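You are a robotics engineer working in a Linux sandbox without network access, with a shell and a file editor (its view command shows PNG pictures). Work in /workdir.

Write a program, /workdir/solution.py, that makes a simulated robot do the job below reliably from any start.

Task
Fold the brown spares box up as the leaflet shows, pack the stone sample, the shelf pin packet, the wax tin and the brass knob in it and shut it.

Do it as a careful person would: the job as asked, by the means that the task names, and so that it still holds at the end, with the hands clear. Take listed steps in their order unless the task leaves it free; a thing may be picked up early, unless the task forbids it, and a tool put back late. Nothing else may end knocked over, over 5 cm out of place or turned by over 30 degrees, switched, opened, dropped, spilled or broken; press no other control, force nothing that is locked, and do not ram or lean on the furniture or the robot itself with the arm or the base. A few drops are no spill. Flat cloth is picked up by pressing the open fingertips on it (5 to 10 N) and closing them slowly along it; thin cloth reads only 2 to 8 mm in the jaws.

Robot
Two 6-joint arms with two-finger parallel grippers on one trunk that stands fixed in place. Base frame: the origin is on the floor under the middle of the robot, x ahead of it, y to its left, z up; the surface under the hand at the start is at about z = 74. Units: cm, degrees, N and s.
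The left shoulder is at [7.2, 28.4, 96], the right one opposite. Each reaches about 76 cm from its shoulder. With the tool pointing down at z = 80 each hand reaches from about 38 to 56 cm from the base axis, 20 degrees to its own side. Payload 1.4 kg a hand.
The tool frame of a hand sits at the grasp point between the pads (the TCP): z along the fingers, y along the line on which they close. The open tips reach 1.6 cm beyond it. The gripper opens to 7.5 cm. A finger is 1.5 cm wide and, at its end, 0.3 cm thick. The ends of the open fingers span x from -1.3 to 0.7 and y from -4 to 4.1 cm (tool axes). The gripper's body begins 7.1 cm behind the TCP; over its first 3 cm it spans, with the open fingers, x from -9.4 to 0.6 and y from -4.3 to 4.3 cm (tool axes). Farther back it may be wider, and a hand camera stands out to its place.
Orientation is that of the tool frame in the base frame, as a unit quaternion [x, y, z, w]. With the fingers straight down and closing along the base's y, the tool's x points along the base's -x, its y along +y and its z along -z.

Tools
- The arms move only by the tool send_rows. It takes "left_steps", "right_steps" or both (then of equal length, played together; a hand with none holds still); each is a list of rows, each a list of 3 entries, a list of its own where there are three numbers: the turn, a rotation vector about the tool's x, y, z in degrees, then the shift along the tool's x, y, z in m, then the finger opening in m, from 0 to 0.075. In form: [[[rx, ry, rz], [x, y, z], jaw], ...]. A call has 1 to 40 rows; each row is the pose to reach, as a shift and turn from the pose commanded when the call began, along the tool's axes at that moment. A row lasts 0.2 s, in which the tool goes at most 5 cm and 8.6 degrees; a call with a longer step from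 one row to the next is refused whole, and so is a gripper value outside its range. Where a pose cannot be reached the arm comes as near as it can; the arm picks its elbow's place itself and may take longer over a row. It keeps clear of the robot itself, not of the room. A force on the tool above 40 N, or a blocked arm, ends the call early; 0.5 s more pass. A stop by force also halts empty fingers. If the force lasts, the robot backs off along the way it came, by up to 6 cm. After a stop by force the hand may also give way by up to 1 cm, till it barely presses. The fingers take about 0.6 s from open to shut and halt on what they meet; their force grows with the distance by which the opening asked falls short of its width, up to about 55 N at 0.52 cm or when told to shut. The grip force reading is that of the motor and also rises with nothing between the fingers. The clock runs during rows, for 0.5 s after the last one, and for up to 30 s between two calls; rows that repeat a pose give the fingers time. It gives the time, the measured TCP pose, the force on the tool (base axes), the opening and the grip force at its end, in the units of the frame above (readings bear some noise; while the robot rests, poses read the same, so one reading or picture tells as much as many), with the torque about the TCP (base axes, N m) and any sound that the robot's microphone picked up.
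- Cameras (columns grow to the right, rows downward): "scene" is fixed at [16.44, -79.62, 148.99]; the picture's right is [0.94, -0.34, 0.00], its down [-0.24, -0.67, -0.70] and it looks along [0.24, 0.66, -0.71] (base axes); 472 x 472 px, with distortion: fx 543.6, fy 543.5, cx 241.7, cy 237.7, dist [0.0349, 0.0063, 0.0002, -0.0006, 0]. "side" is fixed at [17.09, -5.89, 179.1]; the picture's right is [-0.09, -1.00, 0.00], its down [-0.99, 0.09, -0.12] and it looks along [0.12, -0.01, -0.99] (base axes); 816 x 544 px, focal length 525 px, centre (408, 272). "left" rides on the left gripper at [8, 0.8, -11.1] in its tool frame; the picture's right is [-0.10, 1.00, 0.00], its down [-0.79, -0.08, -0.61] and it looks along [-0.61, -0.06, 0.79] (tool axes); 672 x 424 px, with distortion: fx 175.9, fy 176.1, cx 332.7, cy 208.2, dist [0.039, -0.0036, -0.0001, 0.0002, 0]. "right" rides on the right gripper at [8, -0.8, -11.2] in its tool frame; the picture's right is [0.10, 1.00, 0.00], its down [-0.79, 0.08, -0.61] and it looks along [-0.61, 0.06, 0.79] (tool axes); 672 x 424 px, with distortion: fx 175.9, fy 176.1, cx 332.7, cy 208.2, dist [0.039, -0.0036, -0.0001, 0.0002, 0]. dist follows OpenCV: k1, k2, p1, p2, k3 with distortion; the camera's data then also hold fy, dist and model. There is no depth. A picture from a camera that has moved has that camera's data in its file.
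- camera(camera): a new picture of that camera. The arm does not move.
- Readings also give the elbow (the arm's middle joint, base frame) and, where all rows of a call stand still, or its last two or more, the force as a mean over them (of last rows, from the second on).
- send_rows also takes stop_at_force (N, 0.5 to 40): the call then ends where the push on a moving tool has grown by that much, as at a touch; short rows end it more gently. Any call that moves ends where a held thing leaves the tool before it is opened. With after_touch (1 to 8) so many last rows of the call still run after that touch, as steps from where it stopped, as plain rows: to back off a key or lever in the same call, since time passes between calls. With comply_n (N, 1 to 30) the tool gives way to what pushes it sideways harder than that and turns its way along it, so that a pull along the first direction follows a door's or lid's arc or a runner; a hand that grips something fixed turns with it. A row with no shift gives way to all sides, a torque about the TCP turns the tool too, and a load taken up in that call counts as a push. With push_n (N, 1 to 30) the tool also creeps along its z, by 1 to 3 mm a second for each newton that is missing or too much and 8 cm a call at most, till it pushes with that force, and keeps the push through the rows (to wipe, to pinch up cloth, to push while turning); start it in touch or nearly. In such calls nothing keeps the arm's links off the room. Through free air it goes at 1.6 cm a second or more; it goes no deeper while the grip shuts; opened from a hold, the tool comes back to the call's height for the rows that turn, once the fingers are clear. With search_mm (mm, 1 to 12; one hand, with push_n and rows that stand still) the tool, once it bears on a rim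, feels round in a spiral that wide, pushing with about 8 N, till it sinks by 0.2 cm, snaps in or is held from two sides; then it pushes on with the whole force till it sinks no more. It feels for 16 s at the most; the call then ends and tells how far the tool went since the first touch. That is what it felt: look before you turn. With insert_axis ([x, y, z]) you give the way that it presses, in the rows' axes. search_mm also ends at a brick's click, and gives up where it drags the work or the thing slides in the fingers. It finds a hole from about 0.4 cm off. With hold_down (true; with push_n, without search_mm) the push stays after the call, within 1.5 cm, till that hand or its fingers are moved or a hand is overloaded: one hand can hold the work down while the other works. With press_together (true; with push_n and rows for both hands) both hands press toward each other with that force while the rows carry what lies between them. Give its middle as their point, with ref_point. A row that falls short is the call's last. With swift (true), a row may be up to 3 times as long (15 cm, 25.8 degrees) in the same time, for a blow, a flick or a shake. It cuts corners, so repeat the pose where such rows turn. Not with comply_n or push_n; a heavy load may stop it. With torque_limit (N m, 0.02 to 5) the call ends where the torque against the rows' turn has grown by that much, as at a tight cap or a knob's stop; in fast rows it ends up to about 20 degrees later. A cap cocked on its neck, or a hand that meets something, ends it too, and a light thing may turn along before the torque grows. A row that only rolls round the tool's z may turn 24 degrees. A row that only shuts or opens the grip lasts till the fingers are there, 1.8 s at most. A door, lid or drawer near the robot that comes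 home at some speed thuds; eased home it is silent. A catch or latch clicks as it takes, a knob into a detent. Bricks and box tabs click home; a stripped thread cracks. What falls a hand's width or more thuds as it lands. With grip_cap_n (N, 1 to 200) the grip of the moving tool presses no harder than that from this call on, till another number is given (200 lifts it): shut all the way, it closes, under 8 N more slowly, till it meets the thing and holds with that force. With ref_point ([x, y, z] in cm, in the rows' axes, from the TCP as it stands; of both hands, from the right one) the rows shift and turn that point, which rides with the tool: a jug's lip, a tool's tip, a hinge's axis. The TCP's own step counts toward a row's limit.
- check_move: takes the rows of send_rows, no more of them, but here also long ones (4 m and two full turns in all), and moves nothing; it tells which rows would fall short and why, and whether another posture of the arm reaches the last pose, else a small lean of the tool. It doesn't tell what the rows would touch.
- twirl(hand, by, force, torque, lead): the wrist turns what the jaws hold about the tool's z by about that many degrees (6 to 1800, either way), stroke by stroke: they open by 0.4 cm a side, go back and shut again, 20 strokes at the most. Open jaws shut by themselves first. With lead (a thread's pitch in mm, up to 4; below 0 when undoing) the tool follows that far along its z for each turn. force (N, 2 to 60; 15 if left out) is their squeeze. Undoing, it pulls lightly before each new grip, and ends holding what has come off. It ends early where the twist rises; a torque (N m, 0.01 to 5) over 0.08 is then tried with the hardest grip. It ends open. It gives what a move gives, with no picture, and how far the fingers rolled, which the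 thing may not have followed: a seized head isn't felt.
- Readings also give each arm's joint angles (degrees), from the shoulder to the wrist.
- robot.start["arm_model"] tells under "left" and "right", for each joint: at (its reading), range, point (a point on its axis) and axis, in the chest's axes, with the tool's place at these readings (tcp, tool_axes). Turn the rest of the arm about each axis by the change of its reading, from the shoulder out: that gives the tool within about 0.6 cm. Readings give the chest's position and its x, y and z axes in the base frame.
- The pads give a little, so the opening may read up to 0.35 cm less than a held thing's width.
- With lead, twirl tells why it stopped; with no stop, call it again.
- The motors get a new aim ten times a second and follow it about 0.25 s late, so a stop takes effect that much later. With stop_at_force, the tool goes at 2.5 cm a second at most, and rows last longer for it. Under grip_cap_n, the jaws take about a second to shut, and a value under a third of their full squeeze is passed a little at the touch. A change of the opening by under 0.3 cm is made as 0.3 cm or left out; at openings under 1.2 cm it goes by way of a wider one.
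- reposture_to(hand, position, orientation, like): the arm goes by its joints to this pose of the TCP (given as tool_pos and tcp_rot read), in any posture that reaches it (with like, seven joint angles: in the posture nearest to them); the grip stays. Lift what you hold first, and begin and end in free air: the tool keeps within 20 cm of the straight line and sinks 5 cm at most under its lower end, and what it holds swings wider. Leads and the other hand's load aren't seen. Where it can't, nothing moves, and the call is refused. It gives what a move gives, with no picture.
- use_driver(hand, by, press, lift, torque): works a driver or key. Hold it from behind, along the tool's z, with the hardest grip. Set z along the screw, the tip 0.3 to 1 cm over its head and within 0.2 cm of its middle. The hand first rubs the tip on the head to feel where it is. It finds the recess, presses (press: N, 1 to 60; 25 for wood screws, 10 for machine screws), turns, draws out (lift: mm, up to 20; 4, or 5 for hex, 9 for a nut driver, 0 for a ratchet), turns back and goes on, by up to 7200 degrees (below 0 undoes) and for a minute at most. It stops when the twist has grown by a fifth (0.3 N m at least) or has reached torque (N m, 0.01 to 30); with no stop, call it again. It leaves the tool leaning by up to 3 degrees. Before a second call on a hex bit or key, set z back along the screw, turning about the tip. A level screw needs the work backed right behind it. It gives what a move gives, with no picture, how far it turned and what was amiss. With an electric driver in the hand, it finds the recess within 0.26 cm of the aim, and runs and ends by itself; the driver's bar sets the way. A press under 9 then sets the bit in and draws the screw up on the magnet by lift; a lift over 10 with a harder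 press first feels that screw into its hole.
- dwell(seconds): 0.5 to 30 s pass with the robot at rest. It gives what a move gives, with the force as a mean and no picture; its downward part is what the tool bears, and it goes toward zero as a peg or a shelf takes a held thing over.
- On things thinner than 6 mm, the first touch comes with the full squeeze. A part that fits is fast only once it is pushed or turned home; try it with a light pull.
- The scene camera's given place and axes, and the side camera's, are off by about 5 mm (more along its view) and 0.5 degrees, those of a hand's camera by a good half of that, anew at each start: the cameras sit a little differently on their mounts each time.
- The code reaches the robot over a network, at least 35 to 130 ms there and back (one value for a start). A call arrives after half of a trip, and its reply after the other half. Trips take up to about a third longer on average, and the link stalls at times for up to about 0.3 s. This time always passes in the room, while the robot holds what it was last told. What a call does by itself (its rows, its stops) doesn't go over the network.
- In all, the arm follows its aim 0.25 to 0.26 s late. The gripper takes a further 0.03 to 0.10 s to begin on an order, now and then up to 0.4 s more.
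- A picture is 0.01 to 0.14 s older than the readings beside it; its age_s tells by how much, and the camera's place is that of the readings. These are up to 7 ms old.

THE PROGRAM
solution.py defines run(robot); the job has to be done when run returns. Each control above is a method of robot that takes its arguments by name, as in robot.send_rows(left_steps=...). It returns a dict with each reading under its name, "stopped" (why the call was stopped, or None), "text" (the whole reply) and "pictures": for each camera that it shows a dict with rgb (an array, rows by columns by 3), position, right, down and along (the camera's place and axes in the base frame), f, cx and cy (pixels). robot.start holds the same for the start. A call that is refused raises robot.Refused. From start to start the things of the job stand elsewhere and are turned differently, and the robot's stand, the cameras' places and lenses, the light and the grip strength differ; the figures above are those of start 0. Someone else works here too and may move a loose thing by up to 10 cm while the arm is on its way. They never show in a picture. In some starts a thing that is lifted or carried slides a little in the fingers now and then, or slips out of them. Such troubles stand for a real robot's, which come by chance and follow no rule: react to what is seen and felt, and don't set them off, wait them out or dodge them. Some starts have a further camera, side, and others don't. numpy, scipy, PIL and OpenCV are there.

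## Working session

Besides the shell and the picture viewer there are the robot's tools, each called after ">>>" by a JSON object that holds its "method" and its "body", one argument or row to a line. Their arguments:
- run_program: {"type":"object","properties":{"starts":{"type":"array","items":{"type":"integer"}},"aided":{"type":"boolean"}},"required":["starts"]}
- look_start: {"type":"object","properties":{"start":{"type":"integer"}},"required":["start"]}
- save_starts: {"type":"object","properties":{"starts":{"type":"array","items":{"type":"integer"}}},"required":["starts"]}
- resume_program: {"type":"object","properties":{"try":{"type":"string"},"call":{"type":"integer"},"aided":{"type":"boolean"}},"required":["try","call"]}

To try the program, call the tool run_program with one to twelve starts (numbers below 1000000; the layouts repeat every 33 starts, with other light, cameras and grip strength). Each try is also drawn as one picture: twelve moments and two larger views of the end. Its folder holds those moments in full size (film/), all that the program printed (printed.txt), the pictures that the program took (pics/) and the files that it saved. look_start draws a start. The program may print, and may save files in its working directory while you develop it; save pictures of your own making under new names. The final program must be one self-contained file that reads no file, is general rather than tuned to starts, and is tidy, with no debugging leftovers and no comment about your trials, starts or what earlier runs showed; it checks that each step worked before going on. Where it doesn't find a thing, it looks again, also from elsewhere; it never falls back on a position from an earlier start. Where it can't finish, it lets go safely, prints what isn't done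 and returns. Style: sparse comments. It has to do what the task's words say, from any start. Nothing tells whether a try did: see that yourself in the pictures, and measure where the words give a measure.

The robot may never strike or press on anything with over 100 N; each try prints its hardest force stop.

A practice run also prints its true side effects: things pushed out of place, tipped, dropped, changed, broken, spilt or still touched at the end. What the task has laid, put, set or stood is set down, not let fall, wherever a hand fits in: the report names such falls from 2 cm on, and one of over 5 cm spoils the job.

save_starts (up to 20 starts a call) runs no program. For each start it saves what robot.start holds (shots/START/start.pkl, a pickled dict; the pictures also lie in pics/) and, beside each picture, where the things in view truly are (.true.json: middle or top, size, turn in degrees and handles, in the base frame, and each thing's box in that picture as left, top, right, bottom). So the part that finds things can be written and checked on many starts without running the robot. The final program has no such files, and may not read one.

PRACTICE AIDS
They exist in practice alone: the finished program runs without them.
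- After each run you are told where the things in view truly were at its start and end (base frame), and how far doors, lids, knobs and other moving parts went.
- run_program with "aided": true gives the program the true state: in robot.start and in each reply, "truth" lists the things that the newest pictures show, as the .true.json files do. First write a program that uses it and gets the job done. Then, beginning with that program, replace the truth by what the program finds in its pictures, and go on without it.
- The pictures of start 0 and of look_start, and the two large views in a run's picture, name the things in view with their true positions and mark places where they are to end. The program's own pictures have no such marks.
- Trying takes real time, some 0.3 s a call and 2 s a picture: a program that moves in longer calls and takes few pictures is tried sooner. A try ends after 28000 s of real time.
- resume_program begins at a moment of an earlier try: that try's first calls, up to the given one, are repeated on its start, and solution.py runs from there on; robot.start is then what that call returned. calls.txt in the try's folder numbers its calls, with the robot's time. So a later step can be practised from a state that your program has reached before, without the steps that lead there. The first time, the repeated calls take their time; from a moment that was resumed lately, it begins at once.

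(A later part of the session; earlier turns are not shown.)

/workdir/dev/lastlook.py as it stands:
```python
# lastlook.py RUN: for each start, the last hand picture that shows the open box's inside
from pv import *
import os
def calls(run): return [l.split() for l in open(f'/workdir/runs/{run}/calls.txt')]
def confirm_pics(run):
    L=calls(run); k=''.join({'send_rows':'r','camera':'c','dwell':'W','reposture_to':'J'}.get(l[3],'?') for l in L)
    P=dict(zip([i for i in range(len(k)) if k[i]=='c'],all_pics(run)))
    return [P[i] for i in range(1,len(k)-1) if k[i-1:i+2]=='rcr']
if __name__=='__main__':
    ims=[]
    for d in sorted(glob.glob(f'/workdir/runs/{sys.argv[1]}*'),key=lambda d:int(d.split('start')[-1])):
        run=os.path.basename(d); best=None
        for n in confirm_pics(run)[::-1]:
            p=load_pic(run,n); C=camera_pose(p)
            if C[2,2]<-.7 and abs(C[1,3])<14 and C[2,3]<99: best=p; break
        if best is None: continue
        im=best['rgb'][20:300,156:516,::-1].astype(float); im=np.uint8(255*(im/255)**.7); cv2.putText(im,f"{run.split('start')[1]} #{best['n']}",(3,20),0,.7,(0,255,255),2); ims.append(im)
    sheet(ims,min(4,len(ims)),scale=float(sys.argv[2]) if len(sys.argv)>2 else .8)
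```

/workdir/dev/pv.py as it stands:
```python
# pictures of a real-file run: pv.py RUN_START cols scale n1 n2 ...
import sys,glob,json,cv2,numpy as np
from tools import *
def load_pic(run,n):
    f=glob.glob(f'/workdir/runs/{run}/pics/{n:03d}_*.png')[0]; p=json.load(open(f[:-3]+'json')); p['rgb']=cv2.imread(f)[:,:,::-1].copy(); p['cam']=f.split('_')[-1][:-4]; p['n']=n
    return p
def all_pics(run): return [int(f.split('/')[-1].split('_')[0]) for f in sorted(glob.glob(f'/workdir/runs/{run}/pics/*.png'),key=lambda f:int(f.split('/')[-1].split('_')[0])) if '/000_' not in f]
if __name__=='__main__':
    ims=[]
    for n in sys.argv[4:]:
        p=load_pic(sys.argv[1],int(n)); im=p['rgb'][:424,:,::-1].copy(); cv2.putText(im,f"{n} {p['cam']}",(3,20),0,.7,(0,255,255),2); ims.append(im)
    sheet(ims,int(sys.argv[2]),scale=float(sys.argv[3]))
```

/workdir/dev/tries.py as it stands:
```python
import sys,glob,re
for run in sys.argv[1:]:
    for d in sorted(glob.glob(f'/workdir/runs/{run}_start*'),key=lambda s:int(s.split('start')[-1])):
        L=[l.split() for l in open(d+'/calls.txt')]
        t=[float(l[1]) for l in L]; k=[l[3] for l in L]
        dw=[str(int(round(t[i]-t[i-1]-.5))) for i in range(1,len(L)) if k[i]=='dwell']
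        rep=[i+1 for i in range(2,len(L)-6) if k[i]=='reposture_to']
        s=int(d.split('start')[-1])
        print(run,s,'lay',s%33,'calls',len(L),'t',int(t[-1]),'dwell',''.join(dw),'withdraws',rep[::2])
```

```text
truly, at the start (base frame, cm): brown spares box middle [42.8, -4.7, 74.1], turned -81.0 degrees; stone sample middle [50.8, 18.4, 74.9], turned 60.0 degrees; brown spares box inside top [42.9, -4.7, 74.2], turned -81.0 degrees; shelf pin packet middle [63.8, 26.4, 74.9], turned -52.0 degrees; wax tin middle [48.3, -38.4, 74.9], turned -92.0 degrees; brass knob middle [52.1, -28.8, 75.0], turned 164.0 degrees; brown spares box right front ear middle [35.4, -18.8, 74.1], turned to -0.0 degrees (shut 90.0, open 0.0); brown spares box right side middle [44.9, -17.3, 74.1], turned to 0.0 degrees (shut 90.0, open 0.0); brown spares box wall top middle [30.6, -6.8, 74.1], turned to -0.0 degrees (shut 90.0, open 0.0); brown spares box inner wall middle [27.8, -7.2, 74.1], turned to -0.0 degrees (shut 90.0, open 0.0); brown spares box front wall middle [33.4, -6.3, 74.1], turned to -0.0 degrees (shut 90.0, open 0.0); brown spares box right back ear middle [54.3, -15.7, 74.1], turned to 0.0 degrees (shut 90.0, open 0.0); brown spares box back wall middle [52.3, -3.2, 74.1], turned to -0.0 degrees (shut 90.0, open 0.0); brown spares box left front ear middle [31.3, 6.2, 74.1], turned to -0.0 degrees (shut 90.0, open 0.0); brown spares box left side middle [40.8, 7.8, 74.1], turned to 0.0 degrees (shut 90.0, open 0.0); brown spares box right lid wing middle [63.6, -13.2, 74.1], turned to 0.0 degrees (shut 90.0, open 0.0)
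truly, at the end (base frame, cm): brown spares box middle [38.6, -0.5, 74.1], turned -92.0 degrees; stone sample middle [41.1, 3.1, 75.1], turned -2.0 degrees; brown spares box inside top [38.7, -0.5, 74.2], turned -92.0 degrees; shelf pin packet middle [35.8, 4.6, 75.1], turned -93.0 degrees; wax tin middle [40.8, -5.8, 75.1], turned 11.0 degrees; brass knob middle [35.5, -5.9, 75.2], turned -137.0 degrees; brown spares box right side middle [38.3, -10.6, 76.7], turned to 89.4 degrees (shut 90.0, open 0.0); brown spares box left side middle [39.0, 9.6, 76.7], turned to 89.4 degrees (shut 90.0, open 0.0); brown spares box right lid wing middle [38.4, -10.0, 77.0], turned to 96.8 degrees (shut 90.0, open 0.0); brown spares box left lid wing middle [39.0, 9.1, 77.0], turned to 93.5 degrees (shut 90.0, open 0.0); brown spares box left front ear middle [32.1, 6.9, 76.7], turned to 89.6 degrees (shut 90.0, open 0.0); brown spares box right front ear middle [31.6, -7.5, 76.7], turned to 89.6 degrees (shut 90.0, open 0.0); brown spares box right back ear middle [45.1, -8.1, 76.7], turned to 89.6 degrees (shut 90.0, open 0.0); brown spares box left back ear middle [45.6, 6.6, 76.7], turned to 89.6 degrees (shut 90.0, open 0.0); brown spares box wall top middle [31.9, -0.3, 79.3], turned to 90.5 degrees (shut 90.0, open 0.0); brown spares box lid middle [39.0, -0.5, 79.0], turned to 92.7 degrees (shut 90.0, open 0.0)
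truly, parts that move: brown spares box right front ear turns from 90 (shut) to 0 (open) degrees: -0 at the start, -27.2 to 144.9 on the way, 89.6 at the end; brown spares box right side turns from 90 (shut) to 0 (open) degrees: 0 at the start, 0 to 148.8 on the way, 89.4 at the end; brown spares box wall top turns from 90 (shut) to 0 (open) degrees: -0 at the start, -0 to 133.2 on the way, 90.5 at the end; brown spares box inner wall turns from 90 (shut) to 0 (open) degrees: -0 at the start, -0 to 105.5 on the way, 88.7 at the end; brown spares box front wall turns from 90 (shut) to 0 (open) degrees: -0 at the start, -2.4 to 90.7 on the way, 89.5 at the end; brown spares box right back ear turns from 90 (shut) to 0 (open) degrees: 0 at the start, -27.1 to 145.9 on the way, 89.6 at the end; brown spares box back wall turns from 90 (shut) to 0 (open) degrees: -0 at the start, -2.2 to 90.5 on the way, 90 at the end; brown spares box left front ear turns from 90 (shut) to 0 (open) degrees: -0 at the start, -27.7 to 145.2 on the way, 89.6 at the end
The box is folded, packed and shut.

start 111: the program ran to its end; ended at 912 s after 482 calls; force stops 0; side effects: none; picture: runs/090_start111/film.png
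truly, at the start (base frame, cm): brown spares box middle [40.7, 5.8, 74.1], turned -77.0 degrees; stone sample middle [33.4, 39.8, 74.9], turned 47.0 degrees; brown spares box inside top [40.8, 5.9, 74.2], turned -77.0 degrees; shelf pin packet middle [56.6, 31.2, 74.9], turned -147.0 degrees; wax tin middle [40.9, -30.2, 74.9], turned 85.0 degrees; brass knob middle [43.1, -22.9, 75.0], turned -22.0 degrees; brown spares box right front ear middle [34.3, -8.7, 74.1], turned to -0.0 degrees (shut 90.0, open 0.0); brown spares box left side middle [37.8, 18.2, 74.1], turned to 0.0 degrees (shut 90.0, open 0.0); brown spares box left front ear middle [28.4, 16.0, 74.1], turned to -0.0 degrees (shut 90.0, open 0.0); brown spares box wall top middle [28.7, 3.0, 74.1], turned to -0.0 degrees (shut 90.0, open 0.0); brown spares box right side middle [43.7, -6.5, 74.1], turned to 0.0 degrees (shut 90.0, open 0.0); brown spares box front wall middle [31.4, 3.6, 74.1], turned to -0.0 degrees (shut 90.0, open 0.0); brown spares box inner wall middle [25.9, 2.3, 74.1], turned to -0.0 degrees (shut 90.0, open 0.0); brown spares box left back ear middle [47.0, 20.4, 74.1], turned to 0.0 degrees (shut 90.0, open 0.0); brown spares box right back ear middle [52.9, -4.3, 74.1], turned to 0.0 degrees (shut 90.0, open 0.0); brown spares box back wall middle [50.0, 8.1, 74.1], turned to -0.0 degrees (shut 90.0, open 0.0)
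truly, at the end (base frame, cm): brown spares box middle [38.8, -0.2, 74.1], turned -91.0 degrees; stone sample middle [41.3, 3.7, 75.1], turned -2.0 degrees; shelf pin packet middle [36.0, 5.0, 75.1], turned 89.0 degrees; wax tin middle [41.0, -5.0, 75.1], turned -24.0 degrees; brass knob middle [35.8, -5.6, 75.2], turned -31.0 degrees; brown spares box right side middle [38.6, -10.3, 76.7], turned to 89.4 degrees (shut 90.0, open 0.0); brown spares box left side middle [39.0, 9.9, 76.7], turned to 89.4 degrees (shut 90.0, open 0.0); brown spares box right lid wing middle [38.8, -9.8, 77.0], turned to 96.0 degrees (shut 90.0, open 0.0); brown spares box left lid wing middle [39.1, 9.3, 77.0], turned to 97.2 degrees (shut 90.0, open 0.0); brown spares box left front ear middle [32.2, 7.1, 76.7], turned to 89.6 degrees (shut 90.0, open 0.0); brown spares box right back ear middle [45.4, -7.7, 76.7], turned to 89.6 degrees (shut 90.0, open 0.0); brown spares box left back ear middle [45.7, 7.0, 76.7], turned to 89.6 degrees (shut 90.0, open 0.0); brown spares box wall top middle [32.1, -0.1, 79.3], turned to 89.8 degrees (shut 90.0, open 0.0); brown spares box lid middle [39.2, -0.2, 79.0], turned to 93.0 degrees (shut 90.0, open 0.0); brown spares box inner wall middle [32.3, -0.1, 76.7], turned to 89.4 degrees (shut 90.0, open 0.0); brown spares box front wall middle [31.8, -0.1, 76.7], turned to 89.5 degrees (shut 90.0, open 0.0)
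truly, parts that move: brown spares box right front ear turns from 90 (shut) to 0 (open) degrees: -0 at the start, -27.7 to 144.9 on the way, 89.6 at the end; brown spares box left side turns from 90 (shut) to 0 (open) degrees: 0 at the start, 0 to 149.9 on the way, 89.4 at the end; brown spares box left front ear turns from 90 (shut) to 0 (open) degrees: -0 at the start, -27.7 to 146.2 on the way, 89.6 at the end; brown spares box wall top turns from 90 (shut) to 0 (open) degrees: -0 at the start, -0 to 138 on the way, 89.8 at the end; brown spares box right side turns from 90 (shut) to 0 (open) degrees: 0 at the start, 0 to 149.4 on the way, 89.4 at the end; brown spares box front wall turns from 90 (shut) to 0 (open) degrees: -0 at the start, -0 to 90.4 on the way, 89.5 at the end; brown spares box inner wall turns from 90 (shut) to 0 (open) degrees: -0 at the start, -0 to 106.3 on the way, 89.4 at the end; brown spares box left back ear turns from 90 (shut) to 0 (open) degrees: 0 at the start, -27.7 to 145.8 on the way, 89.6 at the end
pack the wax tin: the wax tin slipped out of the fingers
The box is folded, packed and shut.

start 112: the program ran to its end; ended at 990 s after 536 calls; force stops 0; side effects: none; picture: runs/090_start112/film.png
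truly, at the start (base frame, cm): brown spares box middle [48.9, 12.2, 74.1], turned 123.0 degrees; stone sample middle [36.1, 39.1, 74.9], turned -157.0 degrees; brown spares box inside top [48.8, 12.2, 74.2], turned 123.0 degrees; shelf pin packet middle [32.1, 29.9, 74.9], turned -135.0 degrees; wax tin middle [28.6, -16.8, 74.9], turned 35.0 degrees; brass knob middle [40.2, -18.2, 75.0], turned -168.0 degrees; brown spares box left lid wing middle [39.3, -8.0, 74.1], turned to 0.0 degrees (shut 90.0, open 0.0); brown spares box lid flap middle [25.8, -2.8, 74.1], turned to 0.0 degrees (shut 90.0, open 0.0); brown spares box lid middle [33.2, 2.0, 74.1], turned to 0.0 degrees (shut 90.0, open 0.0); brown spares box left back ear middle [47.8, -3.6, 74.1], turned to 0.0 degrees (shut 90.0, open 0.0); brown spares box back wall middle [40.9, 7.0, 74.1], turned to -0.0 degrees (shut 90.0, open 0.0); brown spares box right back ear middle [34.0, 17.7, 74.1], turned to 0.0 degrees (shut 90.0, open 0.0); brown spares box right lid wing middle [26.5, 11.7, 74.1], turned to 0.0 degrees (shut 90.0, open 0.0); brown spares box right side middle [42.0, 22.9, 74.1], turned to 0.0 degrees (shut 90.0, open 0.0); brown spares box left side middle [55.8, 1.6, 74.1], turned to 0.0 degrees (shut 90.0, open 0.0); brown spares box right front ear middle [50.1, 28.1, 74.1], turned to -0.0 degrees (shut 90.0, open 0.0)
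truly, at the end (base frame, cm): brown spares box middle [38.6, 0.0, 74.1], turned -89.0 degrees; stone sample middle [40.7, 4.1, 75.1], turned -179.0 degrees; brown spares box inside top [38.8, 0.0, 74.2], turned -89.0 degrees; shelf pin packet middle [36.0, 5.0, 75.1], turned -90.0 degrees; wax tin middle [41.0, -4.8, 75.1], turned 97.0 degrees; brown spares box left side middle [38.4, 10.1, 76.7], turned to 89.4 degrees (shut 90.0, open 0.0); brown spares box left lid wing middle [38.6, 9.6, 77.0], turned to 94.4 degrees (shut 90.0, open 0.0); brown spares box right side middle [38.9, -10.2, 76.7], turned to 89.4 degrees (shut 90.0, open 0.0); brown spares box right lid wing middle [38.9, -9.6, 77.0], turned to 96.0 degrees (shut 90.0, open 0.0); brown spares box left front ear middle [31.8, 7.0, 76.7], turned to 89.6 degrees (shut 90.0, open 0.0); brown spares box right front ear middle [32.1, -7.4, 76.7], turned to 89.6 degrees (shut 90.0, open 0.0); brown spares box left back ear middle [45.2, 7.5, 76.7], turned to 89.6 degrees (shut 90.0, open 0.0); brown spares box right back ear middle [45.5, -7.2, 76.7], turned to 89.6 degrees (shut 90.0, open 0.0); brown spares box wall top middle [31.9, -0.2, 79.3], turned to 89.8 degrees (shut 90.0, open 0.0); brown spares box lid middle [39.0, 0.0, 79.0], turned to 92.6 degrees (shut 90.0, open 0.0); brown spares box inner wall middle [32.2, -0.2, 76.7], turned to 89.4 degrees (shut 90.0, open 0.0)
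truly, parts that move: brown spares box left lid wing turns from 90 (shut) to 0 (open) degrees: 0 at the start, -1.7 to 162.7 on the way, 94.4 at the end; brown spares box lid flap turns from 90 (shut) to 0 (open) degrees: 0 at the start, -1 to 116.7 on the way, 87.6 at the end; brown spares box lid turns from 90 (shut) to 0 (open) degrees: 0 at the start, -1.7 to 92.6 on the way, 92.6 at the end; brown spares box left back ear turns from 90 (shut) to 0 (open) degrees: 0 at the start, -27.7 to 146.7 on the way, 89.6 at the end; brown spares box back wall turns from 90 (shut) to 0 (open) degrees: -0 at the start, -2 to 90.5 on the way, 90 at the end; brown spares box right back ear turns from 90 (shut) to 0 (open) degrees: 0 at the start, -25.8 to 145.7 on the way, 89.6 at the end; brown spares box right lid wing turns from 90 (shut) to 0 (open) degrees: 0 at the start, 0 to 165.2 on the way, 96 at the end; brown spares box right side turns from 90 (shut) to 0 (open) degrees: 0 at the start, 0 to 148.4 on the way, 89.4 at the end
the box slides away under the push
The box is folded, packed and shut.
```

```bash
cd /workdir; cmp solution.py dev/job_089.py && echo same; cd dev; python3 lastlook.py 090 .85; python3 tries.py 089 090
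```

```text
same
089 125 lay 26 calls 542 t 1046 dwell 665555454443353 withdraws [30, 401, 464]
090 102 lay 3 calls 453 t 882 dwell 6665555454443353 withdraws []
090 103 lay 4 calls 450 t 862 dwell 665555454443353 withdraws []
090 104 lay 5 calls 456 t 920 dwell 665555454443353 withdraws []
090 105 lay 6 calls 452 t 837 dwell 665555454443353 withdraws [374]
090 106 lay 7 calls 479 t 916 dwell 665555454443353 withdraws [233]
090 107 lay 8 calls 452 t 853 dwell 665555454443353 withdraws []
090 108 lay 9 calls 439 t 851 dwell 6655554454443353 withdraws []
090 109 lay 10 calls 437 t 822 dwell 665555454443353 withdraws []
090 110 lay 11 calls 442 t 857 dwell 665555454443353 withdraws []
090 111 lay 12 calls 482 t 912 dwell 665555454443353 withdraws [368]
090 112 lay 13 calls 536 t 990 dwell 665555454443353 withdraws [466]
```

View /workdir/v/a.png

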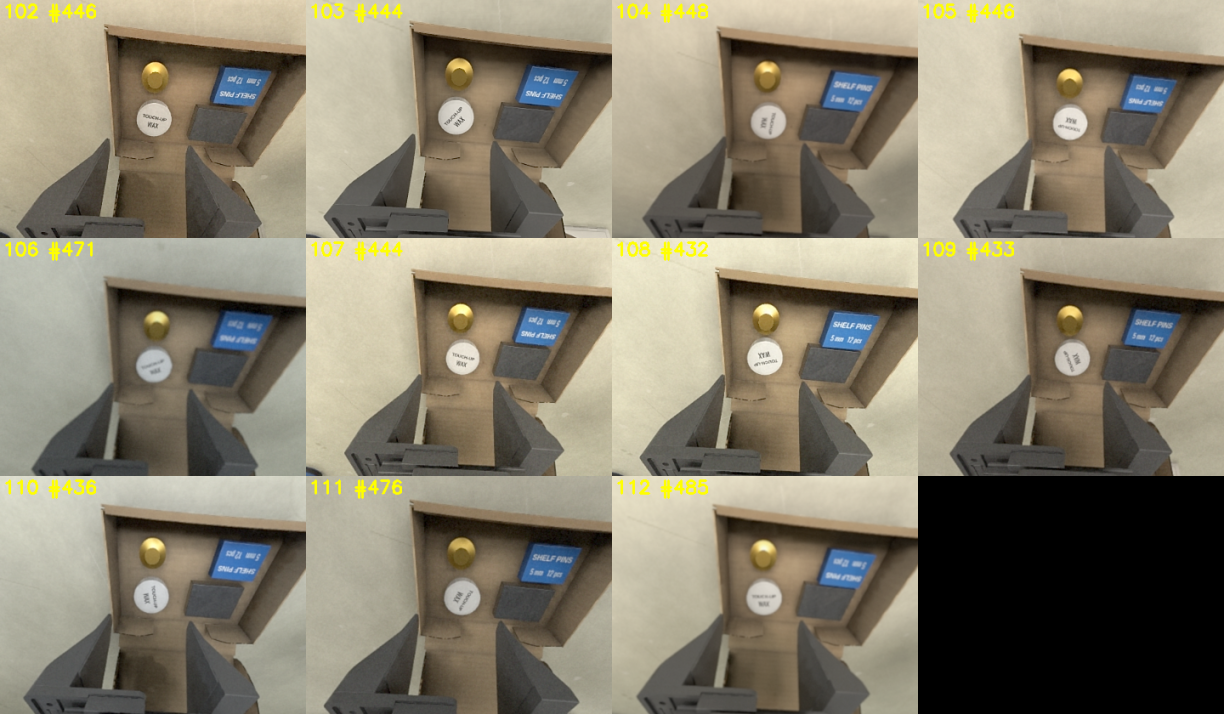

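```bash
cd /workdir; for d in runs/06[0-3]_* runs/085_*; do f=$d/log.txt; [ -f $f ] || continue; echo -n "$(basename $d): "; grep "^STATE \(roll\|up\|flap\|brass\|shut\) " $f | grep -o " top:[0-9]*" | tr -d '\n'; echo -n "  clicks: "; grep "heard" $f | grep -o click | wc -l; done | awk '{print}' | head -50; awk 'NR>=205 && NR<=275 {printf "%s:%s:%s ", $1,$2,substr($4,1,1)} END{print ""}' runs/090_start104/calls.txt; sed -n 120,147p src/h_lid.py
```

```text
060_start19:  top:91 top:91 top:92  clicks: 0
061_start0:   clicks: 0
061_start10:  top:88 top:88 top:90 top:90 top:90  clicks: 2
061_start11:  top:88 top:88 top:90 top:90 top:90  clicks: 2
061_start12:  top:88 top:88 top:90 top:90 top:90  clicks: 2
061_start24:  top:88 top:88 top:90 top:90 top:90  clicks: 2
061_start4:   clicks: 0
061_start6:  top:88 top:88 top:89 top:89 top:89  clicks: 2
061_start7:  top:88 top:88 top:89 top:89 top:89  clicks: 2
061_start8:  top:88 top:88 top:89 top:89 top:89  clicks: 2
061_start9:  top:88 top:88 top:90 top:90 top:90  clicks: 2
062_start0:  top:88 top:88 top:89 top:89 top:89  clicks: 2
062_start14:  top:88 top:88 top:89 top:89 top:89  clicks: 2
062_start15:  top:88 top:88 top:89 top:89 top:89  clicks: 2
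062_start16:  top:88 top:88 top:90 top:90 top:90  clicks: 2
062_start17:  top:88 top:88 top:89 top:89 top:89  clicks: 2
062_start18:  top:88 top:88 top:90  clicks: 2
062_start20:  top:88 top:88 top:89 top:89 top:89  clicks: 2
062_start21:  top:88 top:88 top:89 top:89 top:89  clicks: 2
063_start37:  top:88 top:88 top:90 top:90 top:90  clicks: 2
063_start51:  top:88 top:88 top:89  clicks: 2
063_start55:  top:88 top:88 top:89 top:89 top:89  clicks: 2
063_start56:  top:88 top:88 top:89 top:89  clicks: 2
063_start58:  top:89 top:89 top:89 top:89 top:90  clicks: 2
063_start59:  top:88 top:88 top:89 top:89  clicks: 2
063_start60:  top:88 top:88 top:89 top:89 top:89  clicks: 2
063_start61:  top:88 top:88 top:90 top:90 top:90  clicks: 2
063_start62:  top:88 top:88 top:89 top:89 top:89  clicks: 2
063_start63:  top:88 top:88 top:90 top:90 top:90  clicks: 2
063_start64:  top:88 top:88 top:90 top:90 top:90  clicks: 2
063_start65:  top:89 top:89 top:90 top:90 top:90  clicks: 2
085_start78:  top:89 top:89 top:90 top:90 top:90  clicks: 2
085_start85:  top:88 top:88 top:89 top:89 top:90  clicks: 2
085_start86:  top:88 top:88 top:90 top:90 top:90  clicks: 2
085_start89:  top:88 top:88 top:88 top:88 top:88  clicks: 2
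205:442.9:s 206:444.2:s 207:448.5:s 208:448.6:c 209:448.8:c 210:452.7:s 211:452.8:c 212:453.0:c 213:453.1:c 214:455.6:s 215:459.8:s 216:460.6:s 217:464.6:s 218:466.9:s 219:469.8:s 220:472.4:s 221:474.6:s 222:477.5:s 223:483.1:d 224:485.8:s 225:487.3:s 226:488.5:s 227:491.4:s 228:492.7:s 229:496.8:s 230:496.9:c 231:497.1:c 232:501.0:s 233:501.1:c 234:501.3:c 235:501.5:c 236:504.4:s 237:508.3:s 238:509.1:s 239:513.0:s 240:515.2:s 241:517.7:s 242:519.9:s 243:520.8:s 244:522.7:s 245:524.7:s 246:526.0:s 247:527.4:s 248:528.4:s 249:529.7:s 250:531.2:s 251:533.4:s 252:534.6:s 253:536.9:s 254:538.6:s 255:539.8:s 256:541.1:s 257:543.8:s 258:545.0:s 259:549.1:s 260:549.3:c 261:549.4:c 262:553.4:s 263:553.5:c 264:553.6:c 265:553.8:c 266:557.5:s 267:559.2:s 268:562.5:s 269:565.4:s 270:569.5:s 271:574.1:d 272:578.2:s 273:580.4:s 274:582.1:s 275:583.3:s 
        if not check_lid(cell, hand, **{name: Crease(-10, 115, 93, 89)}):
            return
    raise Trouble(f'the {name} does not stay folded')


def take_front(cell, hand):
    take_card(cell, hand, astride(hand, -6.65, 2.8, 0, y=6, roll=35)[0], 30, 5, 0.9)


def crease_hinge(cell, hand):
    """With the lid held by its top and the box by its front, bends its hinge and brings it back."""
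    G = top_grip(hand)

    def grip(back, lid):
        return as_on('lid', back=back, lid=lid) @ G, 0

    cell.box = LID_PLACE
    cell.move(hand, grip(80, 9), speed=1.5, hold=1)
    cell.settle(hand)
    take_front(cell, OTHER[hand])
    cell.relax(hand)
    cell.move(hand, *[grip(90 - a, a) for a in sweep(10, 50, 6.5)])
    cell.wait(3)
    cell.move(hand, grip(50, 40), grip(68, 30), hold=1)
    cell.angles.update(back=68, lid=30)


def fold_flap(cell, hand):
```

```bash
cd /workdir
cat > solution.py <<'E'
def run(robot):
    s = robot.start
    print([l for l in s['text'].splitlines() if l.startswith(('heard', 'left_force', 'left_gripper', 'left_tool'))])
    r = robot.camera(camera='left')
    print([(t['name'][17:], t['now']) for t in r.get('truth', []) if 'now' in t and 'wall' in t['name']])
E
```

```text
(no output)
```

>>> {"method": "resume_program", "body": {
  "try": "090_start104",
  "call": 253,
  "aided": true
}}

```text
start 104: the program ran to its end; ended at 537 s after 1 calls; force stops 0; side effects: spares front is still touched; spares inner is still touched; spares right side is still touched; picture: runs/091_start104/film.png
truly, at the start (base frame, cm): brown spares box middle [37.8, 10.6, 74.1], turned -90.0 degrees; stone sample middle [64.6, 30.1, 74.9], turned -8.0 degrees; brown spares box inside top [37.9, 10.6, 74.2], turned -90.0 degrees; shelf pin packet middle [37.6, 34.4, 74.9], turned 95.0 degrees; wax tin middle [63.8, -10.4, 74.9], turned -78.0 degrees; brass knob middle [40.5, -21.9, 75.0], turned 108.0 degrees; brown spares box left side middle [37.9, 23.3, 74.1], turned to 0.0 degrees (shut 90.0, open 0.0); brown spares box left front ear middle [28.2, 23.4, 74.1], turned to -0.0 degrees (shut 90.0, open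 0.0); brown spares box right front ear middle [28.0, -2.0, 74.1], turned to -0.0 degrees (shut 90.0, open 0.0); brown spares box right side middle [37.7, -2.1, 74.1], turned to 0.0 degrees (shut 90.0, open 0.0); brown spares box front wall middle [28.2, 10.7, 74.1], turned to -0.0 degrees (shut 90.0, open 0.0); brown spares box wall top middle [25.4, 10.7, 74.1], turned to -0.0 degrees (shut 90.0, open 0.0); brown spares box left back ear middle [47.4, 23.2, 74.1], turned to 0.0 degrees (shut 90.0, open 0.0); brown spares box inner wall middle [22.6, 10.7, 74.1], turned to -0.0 degrees (shut 90.0, open 0.0); brown spares box right back ear middle [47.2, -2.1, 74.1], turned to 0.0 degrees (shut 90.0, open 0.0); brown spares box back wall middle [47.3, 10.5, 74.1], turned to -0.0 degrees (shut 90.0, open 0.0)
truly, at the end (base frame, cm): brown spares box middle [39.6, 0.6, 74.1], turned -91.0 degrees; stone sample middle [50.7, 33.4, 74.9], turned 90.0 degrees; brown spares box inside top [39.7, 0.6, 74.2], turned -91.0 degrees; shelf pin packet middle [37.6, 34.4, 74.9], turned 95.0 degrees; wax tin middle [47.7, -27.8, 74.9], turned -93.0 degrees; brass knob middle [38.0, -29.8, 75.0], turned 94.0 degrees; brown spares box right side middle [39.4, -9.6, 76.7], turned to 88.9 degrees (shut 90.0, open 0.0); brown spares box front wall middle [32.6, 0.7, 76.7], turned to 89.7 degrees (shut 90.0, open 0.0); brown spares box inner wall middle [33.0, 0.7, 76.8], turned to 92.4 degrees (shut 90.0, open 0.0); brown spares box left front ear middle [33.0, 7.9, 76.7], turned to 89.6 degrees (shut 90.0, open 0.0); brown spares box wall top middle [32.8, 0.7, 79.3], turned to 88.1 degrees (shut 90.0, open 0.0); brown spares box right back ear middle [46.4, -6.9, 76.7], turned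 to 84.3 degrees (shut 90.0, open 0.0); brown spares box left side middle [39.8, 10.7, 76.7], turned to 89.3 degrees (shut 90.0, open 0.0); brown spares box right front ear middle [32.7, -6.5, 76.7], turned to 89.6 degrees (shut 90.0, open 0.0); brown spares box back wall middle [49.1, 0.4, 74.1], turned to 0.0 degrees (shut 90.0, open 0.0); brown spares box left back ear middle [46.9, 7.8, 76.7], turned to 79.6 degrees (shut 90.0, open 0.0)
truly, parts that move: brown spares box left side turns from 90 (shut) to 0 (open) degrees: 0 at the start, 0 to 148.9 on the way, 89.3 at the end; brown spares box left front ear turns from 90 (shut) to 0 (open) degrees: -0 at the start, -27.5 to 145.7 on the way, 89.6 at the end; brown spares box right front ear turns from 90 (shut) to 0 (open) degrees: -0 at the start, -27.7 to 145.9 on the way, 89.6 at the end; brown spares box right side turns from 90 (shut) to 0 (open) degrees: 0 at the start, 0 to 150.1 on the way, 88.9 at the end; brown spares box front wall turns from 90 (shut) to 0 (open) degrees: -0 at the start, -0.1 to 90.5 on the way, 89.7 at the end; brown spares box wall top turns from 90 (shut) to 0 (open) degrees: -0 at the start, -0 to 136.5 on the way, 88.1 at the end; brown spares box left back ear turns from 90 (shut) to 0 (open) degrees: 0 at the start, -27.4 to 138.5 on the way, 79.6 at the end; brown spares box inner wall turns from 90 (shut) to 0 (open) degrees: -0 at the start, -0 to 105.1 on the way, 92.4 at the end
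['left_tool_pos: [33.27, 3.14, 76.11]', 'left_force: [-3.1, 2.6, 17.6]', 'left_gripper_width: 0.62', 'heard: click, click']
[('front wall', 89.7), ('inner wall', 92.4), ('wall top', 88.1), ('back wall', 0.0)]
```

```bash
cd /workdir; for d in runs/063_start60 runs/085_start78 runs/085_start86; do grep -B3 -A5 "heard: click" $d/log.txt | cut -c1-140; echo; done; awk 'NR>=276 {printf "%s%s ", $1,substr($4,1,1)} END{print ""}' runs/090_start104/calls.txt; grep -n "top:\|inner:" runs/085_start86/log.txt | tail -14 | cut -c1-170
```

```text
245 latch_inner:1566 L -6.0,2.7,0.8 e0.7,-0.3,0.2 w2.38 F[1 0 2] | 40.5,1.3,-1 t1 
246 latch_inner:1567 L -6.4,3.0,1.9 e0.2,-0.0,-0.0 w1.06 F[ 0 -1 -2] | 40.3,1.5,-1 t4 inner:99 top:76 RS:92
247 latch_inner:1568 L -6.6,3.0,1.9 e0.1,0.0,-0.0 w0.63 F[ 3 -2 -4] | 40.3,1.5,-1 t4 inner:105
   >> heard: click, click
248 latch_inner:1569 L -6.8,3.0,0.3 e-0.2,0.0,0.3 w0.63 F[-4  3 17] | 40.1,1.5,0 inner:92 top:88 RS:89
249 latch_inner:1570 L -6.9,3.1,0.6 e-0.2,0.1,0.0 w2.41 F[ 1 -1 -2] | 40.2,1.5,0 
250 latch_inner:1571 L -6.8,3.1,0.6 e-0.2,0.1,0.0 w3.04 F[ 2 -1 -2] | 40.2,1.5,0 
251 latch_inner:1571 L -6.3,5.5,9.1 e0.4,-0.3,-0.0 w3.04 F[-1 -1 -2] | 40.2,1.5,0 
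252 put_back:1408 R 2.7,-9.9,1.8 e-0.1,0.3,-0.3 w3.00 F[2 1 0] | 40.2,1.5,0 

220 latch_inner:1687 L -6.4,2.7,0.7 e0.3,-0.3,0.1 w2.44 F[1 1 2] | 39.5,0.2,-2 
221 latch_inner:1688 L -6.9,3.1,1.7 e-0.3,0.1,-0.2 w0.59 F[-1  1 -4] | 38.9,0.6,-2 t3 top:77 inner:104
222 latch_inner:1689 L -6.9,3.2,1.8 e-0.2,0.2,-0.1 w0.63 F[ 1 -3 -4] | 38.9,0.6,-2 t3 
   >> heard: click, click
223 latch_inner:1690 L -6.8,2.9,0.4 e-0.1,-0.1,0.4 w0.63 F[-1  2 17] | 39.2,0.3,-1 top:88 inner:92
224 latch_inner:1691 L -7.0,3.0,0.5 e-0.4,-0.0,-0.1 w2.44 F[ 2 -2 -1] | 39.2,0.3,-1 
225 latch_inner:1692 L -7.0,3.1,0.5 e-0.4,0.1,-0.1 w3.02 F[ 0 -1 -1] | 39.2,0.3,-1 
226 latch_inner:1692 L -6.4,5.4,9.1 e0.3,-0.3,-0.0 w3.02 F[-1  1 -2] | 39.2,0.3,-1 
227 put_back:1528 R 2.7,-10.1,2.4 e-0.1,0.1,0.4 w3.02 F[1 1 0] | 39.2,0.3,-1 

211 latch_inner:1688 L -6.6,3.1,1.7 e0.1,0.1,-0.2 w0.76 F[ 1 -2 -4] | 39.4,1.1,-1 t5 RS:92 top:73 inner:105
212 latch_inner:1689 L -6.7,3.0,1.8 e-0.1,0.0,-0.1 w0.61 F[ 3 -3 -4] | 39.4,1.1,-1 t5 top:78 inner:103
213 latch_inner:1690 L -6.9,3.1,0.3 e-0.3,0.1,0.3 w0.61 F[-1  2 16] | 39.3,1.1,-1 RS:89 top:87 inner:94
   >> heard: click, click
214 latch_inner:1691 L -7.0,3.1,0.6 e-0.4,0.1,0.0 w2.41 F[ 3 -2  0] | 39.3,1.1,-1 inner:91
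215 latch_inner:1692 L -7.0,3.1,0.6 e-0.4,0.1,-0.0 w3.02 F[ 0 -1  1] | 39.4,1.1,-1 
216 latch_inner:1692 L -6.3,5.6,9.0 e0.3,-0.2,-0.1 w3.02 F[-1  0 -2] | 39.4,1.1,-1 t1 
217 put_back:1528 R 2.7,-9.8,2.0 e-0.1,0.3,-0.1 w3.02 F[-1  0  0] | 39.3,1.1,-1 
218 put_back:1528 R 3.0,-10.0,9.9 e0.2,0.3,-0.1 w3.02 F[ 1  1 -2] | 39.3,1.1,-1 

276s 277c 278c 279s 280c 281c 282c 283s 284s 285s 286s 287s 288s 289c 290s 291c 292c 293s 294s 295s 296s 297s 298s 299s 300s 301d 302s 303s 304c 305s 306c 307c 308s 309s 310s 311s 312s 313s 314s 315s 316d 317s 318s 319c 320s 321c 322c 323s 324s 325s 326s 327s 328d 329s 330s 331s 332s 333s 334d 335s 336s 337s 338s 339s 340s 341c 342c 343s 344c 345c 346c 347s 348s 349c 350s 351c 352s 353s 354s 355s 356s 357s 358s 359s 360s 361c 362s 363s 364c 365s 366c 367s 368s 369s 370s 371s 372s 373s 374s 375s 376c 377s 378s 379c 380s 381c 382s 383s 384s 385s 386s 387s 388s 389s 390s 391c 392s 393s 394c 395s 396c 397s 398s 399s 400s 401s 402s 403s 404s 405s 406c 407s 408s 409c 410c 411s 412c 413c 414c 415s 416s 417s 418s 419s 420s 421s 422s 423s 424c 425c 426s 427s 428s 429s 430s 431s 432s 433s 434s 435s 436s 437s 438d 439s 440d 441s 442c 443c 444s 445c 446c 447s 448c 449c 450c 451s 452s 453s 454r 455s 456r 
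174:215 latch_inner:1692 L -7.0,3.1,0.6 e-0.4,0.1,-0.0 w3.02 F[ 0 -1  1] | 39.4,1.1,-1 
175:216 latch_inner:1692 L -6.3,5.6,9.0 e0.3,-0.2,-0.1 w3.02 F[-1  0 -2] | 39.4,1.1,-1 t1 
178:225 SEEN fold_till:1706 39.3,0.6,-1.1 err 0.0,-0.5,-0.1 sup 554/625 front:91[90](39/47) top:80[88](84/103) inner:104[91](6/13)
180:STATE roll call 225 t 439 | 39.3,1.1,-1 LS:89 LFE:90 LBE:85 RFE:90 RS:89 front:90 top:88 inner:91 RBE:85
193:STATE back call 242 t 477 | 37.3,-3.2,37 LS:89 LFE:90 LBE:85 RFE:90 RS:89 front:90 top:88 inner:91 back:32 RBE:85
201:STATE up call 252 t 496 | 33.7,0.4,1 t1 LS:89 LFE:90 LBE:89 RFE:90 RS:89 front:90 top:88 inner:91 back:81 RBE:89 lid:7
214:STATE wingL call 267 t 525 | 34.2,0.3,-1 LS:89 LFE:90 LBE:89 RFE:90 RS:89 front:90 top:88 inner:91 back:80 LW:97 RBE:89 lid:9
227:STATE wingR call 282 t 554 | 34.9,0.2,0 LS:89 LFE:90 LBE:89 RFE:90 RS:89 front:90 top:88 inner:91 back:80 LW:97 RBE:89 RW:96 lid:9
247:STATE flap call 306 t 596 | 38.7,0.3,-1 LS:89 LFE:90 LBE:86 RFE:90 RS:89 front:90 top:90 inner:90 back:79 LW:97 RBE:86 RW:96 lid:20 flap:66
265:STATE stone call 322 t 634 | 38.7,0.3,-1 LS:89 LFE:90 LBE:86 RFE:90 RS:89 front:90 top:90 inner:90 back:38 LW:97 RBE:86 RW:96 lid:20 flap:66
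282:STATE pin call 337 t 658 | 38.7,0.3,-1 LS:89 LFE:90 LBE:86 RFE:90 RS:89 front:90 top:90 inner:90 back:38 LW:97 RBE:86 RW:96 lid:20 flap:66
299:STATE wax call 352 t 687 | 38.7,0.3,-1 LS:89 LFE:90 LBE:86 RFE:90 RS:89 front:90 top:90 inner:90 back:38 LW:97 RBE:86 RW:96 lid:20 flap:66
316:STATE brass call 367 t 713 | 38.7,0.3,-1 LS:89 LFE:90 LBE:86 RFE:90 RS:89 front:90 top:90 inner:90 back:38 LW:97 RBE:86 RW:96 lid:20 flap:66
344:STATE shut call 410 t 779 | 38.6,0.3,-1 LS:89 LFE:90 LBE:90 RFE:90 RS:89 front:90 top:90 inner:90 back:90 LW:97 RBE:90 RW:96 lid:93 flap:88
```

>>> {"method": "resume_program", "body": {
  "try": "090_start104",
  "call": 265,
  "aided": true
}}

```text
start 104: the program ran to its end; ended at 554 s after 1 calls; force stops 0; side effects: none; picture: runs/092_start104/film.png
truly, at the start (base frame, cm): brown spares box middle [37.8, 10.6, 74.1], turned -90.0 degrees; stone sample middle [64.6, 30.1, 74.9], turned -8.0 degrees; brown spares box inside top [37.9, 10.6, 74.2], turned -90.0 degrees; shelf pin packet middle [37.6, 34.4, 74.9], turned 95.0 degrees; wax tin middle [63.8, -10.4, 74.9], turned -78.0 degrees; brass knob middle [40.5, -21.9, 75.0], turned 108.0 degrees; brown spares box left side middle [37.9, 23.3, 74.1], turned to 0.0 degrees (shut 90.0, open 0.0); brown spares box left front ear middle [28.2, 23.4, 74.1], turned to -0.0 degrees (shut 90.0, open 0.0); brown spares box right front ear middle [28.0, -2.0, 74.1], turned to -0.0 degrees (shut 90.0, open 0.0); brown spares box right side middle [37.7, -2.1, 74.1], turned to 0.0 degrees (shut 90.0, open 0.0); brown spares box front wall middle [28.2, 10.7, 74.1], turned to -0.0 degrees (shut 90.0, open 0.0); brown spares box wall top middle [25.4,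 10.7, 74.1], turned to -0.0 degrees (shut 90.0, open 0.0); brown spares box left back ear middle [47.4, 23.2, 74.1], turned to 0.0 degrees (shut 90.0, open 0.0); brown spares box inner wall middle [22.6, 10.7, 74.1], turned to -0.0 degrees (shut 90.0, open 0.0); brown spares box right back ear middle [47.2, -2.1, 74.1], turned to 0.0 degrees (shut 90.0, open 0.0); brown spares box back wall middle [47.3, 10.5, 74.1], turned to -0.0 degrees (shut 90.0, open 0.0)
truly, at the end (base frame, cm): brown spares box middle [39.6, 0.6, 74.1], turned -91.0 degrees; stone sample middle [50.7, 33.4, 74.9], turned 90.0 degrees; brown spares box inside top [39.7, 0.6, 74.2], turned -91.0 degrees; shelf pin packet middle [37.6, 34.4, 74.9], turned 95.0 degrees; wax tin middle [47.7, -27.8, 74.9], turned -93.0 degrees; brass knob middle [38.0, -29.8, 75.0], turned 94.0 degrees; brown spares box left side middle [39.8, 10.7, 76.7], turned to 89.3 degrees (shut 90.0, open 0.0); brown spares box right side middle [39.4, -9.5, 76.7], turned to 89.0 degrees (shut 90.0, open 0.0); brown spares box wall top middle [32.8, 0.7, 79.3], turned to 88.2 degrees (shut 90.0, open 0.0); brown spares box front wall middle [32.6, 0.8, 76.7], turned to 89.5 degrees (shut 90.0, open 0.0); brown spares box right back ear middle [46.4, -6.9, 76.7], turned to 84.3 degrees (shut 90.0, open 0.0); brown spares box left back ear middle [47.0, 7.8, 76.7], turned to 79.6 degrees (shut 90.0, open 0.0); brown spares box back wall middle [49.2, 0.4, 74.1], turned to -0.0 degrees (shut 90.0, open 0.0); brown spares box right lid wing middle [58.4, -11.6, 74.1], turned to 1.4 degrees (shut 90.0, open 0.0); brown spares box left lid wing middle [59.0, 11.9, 74.1], turned to 0.7 degrees (shut 90.0, open 0.0); brown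 spares box lid middle [58.4, 0.2, 74.1], turned to 0.0 degrees (shut 90.0, open 0.0)
truly, parts that move: brown spares box left side turns from 90 (shut) to 0 (open) degrees: 0 at the start, 0 to 89.3 on the way, 89.3 at the end; brown spares box left front ear turns from 90 (shut) to 0 (open) degrees: -0 at the start, -0 to 89.6 on the way, 89.6 at the end; brown spares box right front ear turns from 90 (shut) to 0 (open) degrees: -0 at the start, -0 to -0 on the way, -0 at the end; brown spares box right side turns from 90 (shut) to 0 (open) degrees: 0 at the start, 0 to 89 on the way, 89 at the end; brown spares box front wall turns from 90 (shut) to 0 (open) degrees: -0 at the start, -0 to 89.7 on the way, 89.5 at the end; brown spares box wall top turns from 90 (shut) to 0 (open) degrees: -0 at the start, -0 to 88.2 on the way, 88.2 at the end; brown spares box left back ear turns from 90 (shut) to 0 (open) degrees: 0 at the start, 0 to 79.6 on the way, 79.6 at the end; brown spares box inner wall turns from 90 (shut) to 0 (open) degrees: -0 at the start, -0 to 92.4 on the way, 91 at the end
[]
[('wall top', 88.2), ('inner wall', 91.0), ('front wall', 89.5), ('back wall', -0.0)]
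```

>>> {"method": "resume_program", "body": {
  "try": "090_start104",
  "call": 414,
  "aided": true
}}

```text
start 104: the program ran to its end; ended at 841 s after 1 calls; force stops 0; side effects: none; picture: runs/093_start104/film.png
truly, at the start (base frame, cm): brown spares box middle [37.8, 10.6, 74.1], turned -90.0 degrees; stone sample middle [64.6, 30.1, 74.9], turned -8.0 degrees; brown spares box inside top [37.9, 10.6, 74.2], turned -90.0 degrees; shelf pin packet middle [37.6, 34.4, 74.9], turned 95.0 degrees; wax tin middle [63.8, -10.4, 74.9], turned -78.0 degrees; brass knob middle [40.5, -21.9, 75.0], turned 108.0 degrees; brown spares box left side middle [37.9, 23.3, 74.1], turned to 0.0 degrees (shut 90.0, open 0.0); brown spares box left front ear middle [28.2, 23.4, 74.1], turned to -0.0 degrees (shut 90.0, open 0.0); brown spares box right front ear middle [28.0, -2.0, 74.1], turned to -0.0 degrees (shut 90.0, open 0.0); brown spares box right side middle [37.7, -2.1, 74.1], turned to 0.0 degrees (shut 90.0, open 0.0); brown spares box front wall middle [28.2, 10.7, 74.1], turned to -0.0 degrees (shut 90.0, open 0.0); brown spares box wall top middle [25.4, 10.7, 74.1], turned to -0.0 degrees (shut 90.0, open 0.0); brown spares box left back ear middle [47.4, 23.2, 74.1], turned to 0.0 degrees (shut 90.0, open 0.0); brown spares box inner wall middle [22.6, 10.7, 74.1], turned to -0.0 degrees (shut 90.0, open 0.0); brown spares box right back ear middle [47.2, -2.1, 74.1], turned to 0.0 degrees (shut 90.0, open 0.0); brown spares box back wall middle [47.3, 10.5, 74.1], turned to -0.0 degrees (shut 90.0, open 0.0)
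truly, at the end (base frame, cm): brown spares box middle [39.2, -0.1, 74.1], turned -91.0 degrees; stone sample middle [41.5, 3.8, 75.1], turned -2.0 degrees; brown spares box inside top [39.3, -0.1, 74.2], turned -91.0 degrees; shelf pin packet middle [36.8, 4.9, 75.1], turned 87.0 degrees; wax tin middle [41.5, -4.8, 75.1], turned -4.0 degrees; brass knob middle [36.0, -5.5, 75.2], turned 92.0 degrees; brown spares box left side middle [39.4, 10.1, 76.7], turned to 89.0 degrees (shut 90.0, open 0.0); brown spares box right side middle [39.0, -10.2, 76.7], turned to 89.0 degrees (shut 90.0, open 0.0); brown spares box left front ear middle [32.6, 7.3, 76.7], turned to 89.6 degrees (shut 90.0, open 0.0); brown spares box right front ear middle [32.3, -7.2, 76.7], turned to 89.6 degrees (shut 90.0, open 0.0); brown spares box wall top middle [32.4, 0.1, 79.3], turned to 82.3 degrees (shut 90.0, open 0.0); brown spares box right lid wing middle [52.6, -9.8, 84.0], turned to 96.5 degrees (shut 90.0, open 0.0); brown spares box left lid wing middle [52.9, 9.2, 84.0], turned to 96.0 degrees (shut 90.0, open 0.0); brown spares box right back ear middle [46.0, -7.6, 76.7], turned to 85.5 degrees (shut 90.0, open 0.0); brown spares box left back ear middle [46.2, 7.2, 76.7], turned to 85.5 degrees (shut 90.0, open 0.0); brown spares box inner wall middle [32.7, 0.1, 76.8], turned to 96.8 degrees (shut 90.0, open 0.0)
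truly, parts that move: brown spares box left side turns from 90 (shut) to 0 (open) degrees: 0 at the start, 0 to 89.3 on the way, 89 at the end; brown spares box left front ear turns from 90 (shut) to 0 (open) degrees: -0 at the start, -0 to 89.6 on the way, 89.6 at the end; brown spares box right front ear turns from 90 (shut) to 0 (open) degrees: -0 at the start, -0 to 89.6 on the way, 89.6 at the end; brown spares box right side turns from 90 (shut) to 0 (open) degrees: 0 at the start, 0 to 89 on the way, 89 at the end; brown spares box front wall turns from 90 (shut) to 0 (open) degrees: -0 at the start, -0 to 90.4 on the way, 89.5 at the end; brown spares box wall top turns from 90 (shut) to 0 (open) degrees: -0 at the start, -0 to 88.2 on the way, 82.3 at the end; brown spares box left back ear turns from 90 (shut) to 0 (open) degrees: 0 at the start, 0 to 89.4 on the way, 85.5 at the end; brown spares box inner wall turns from 90 (shut) to 0 (open) degrees: -0 at the start, -0 to 98.8 on the way, 96.8 at the end
[]
[('wall top', 82.3), ('inner wall', 96.8), ('front wall', 89.5)]
```

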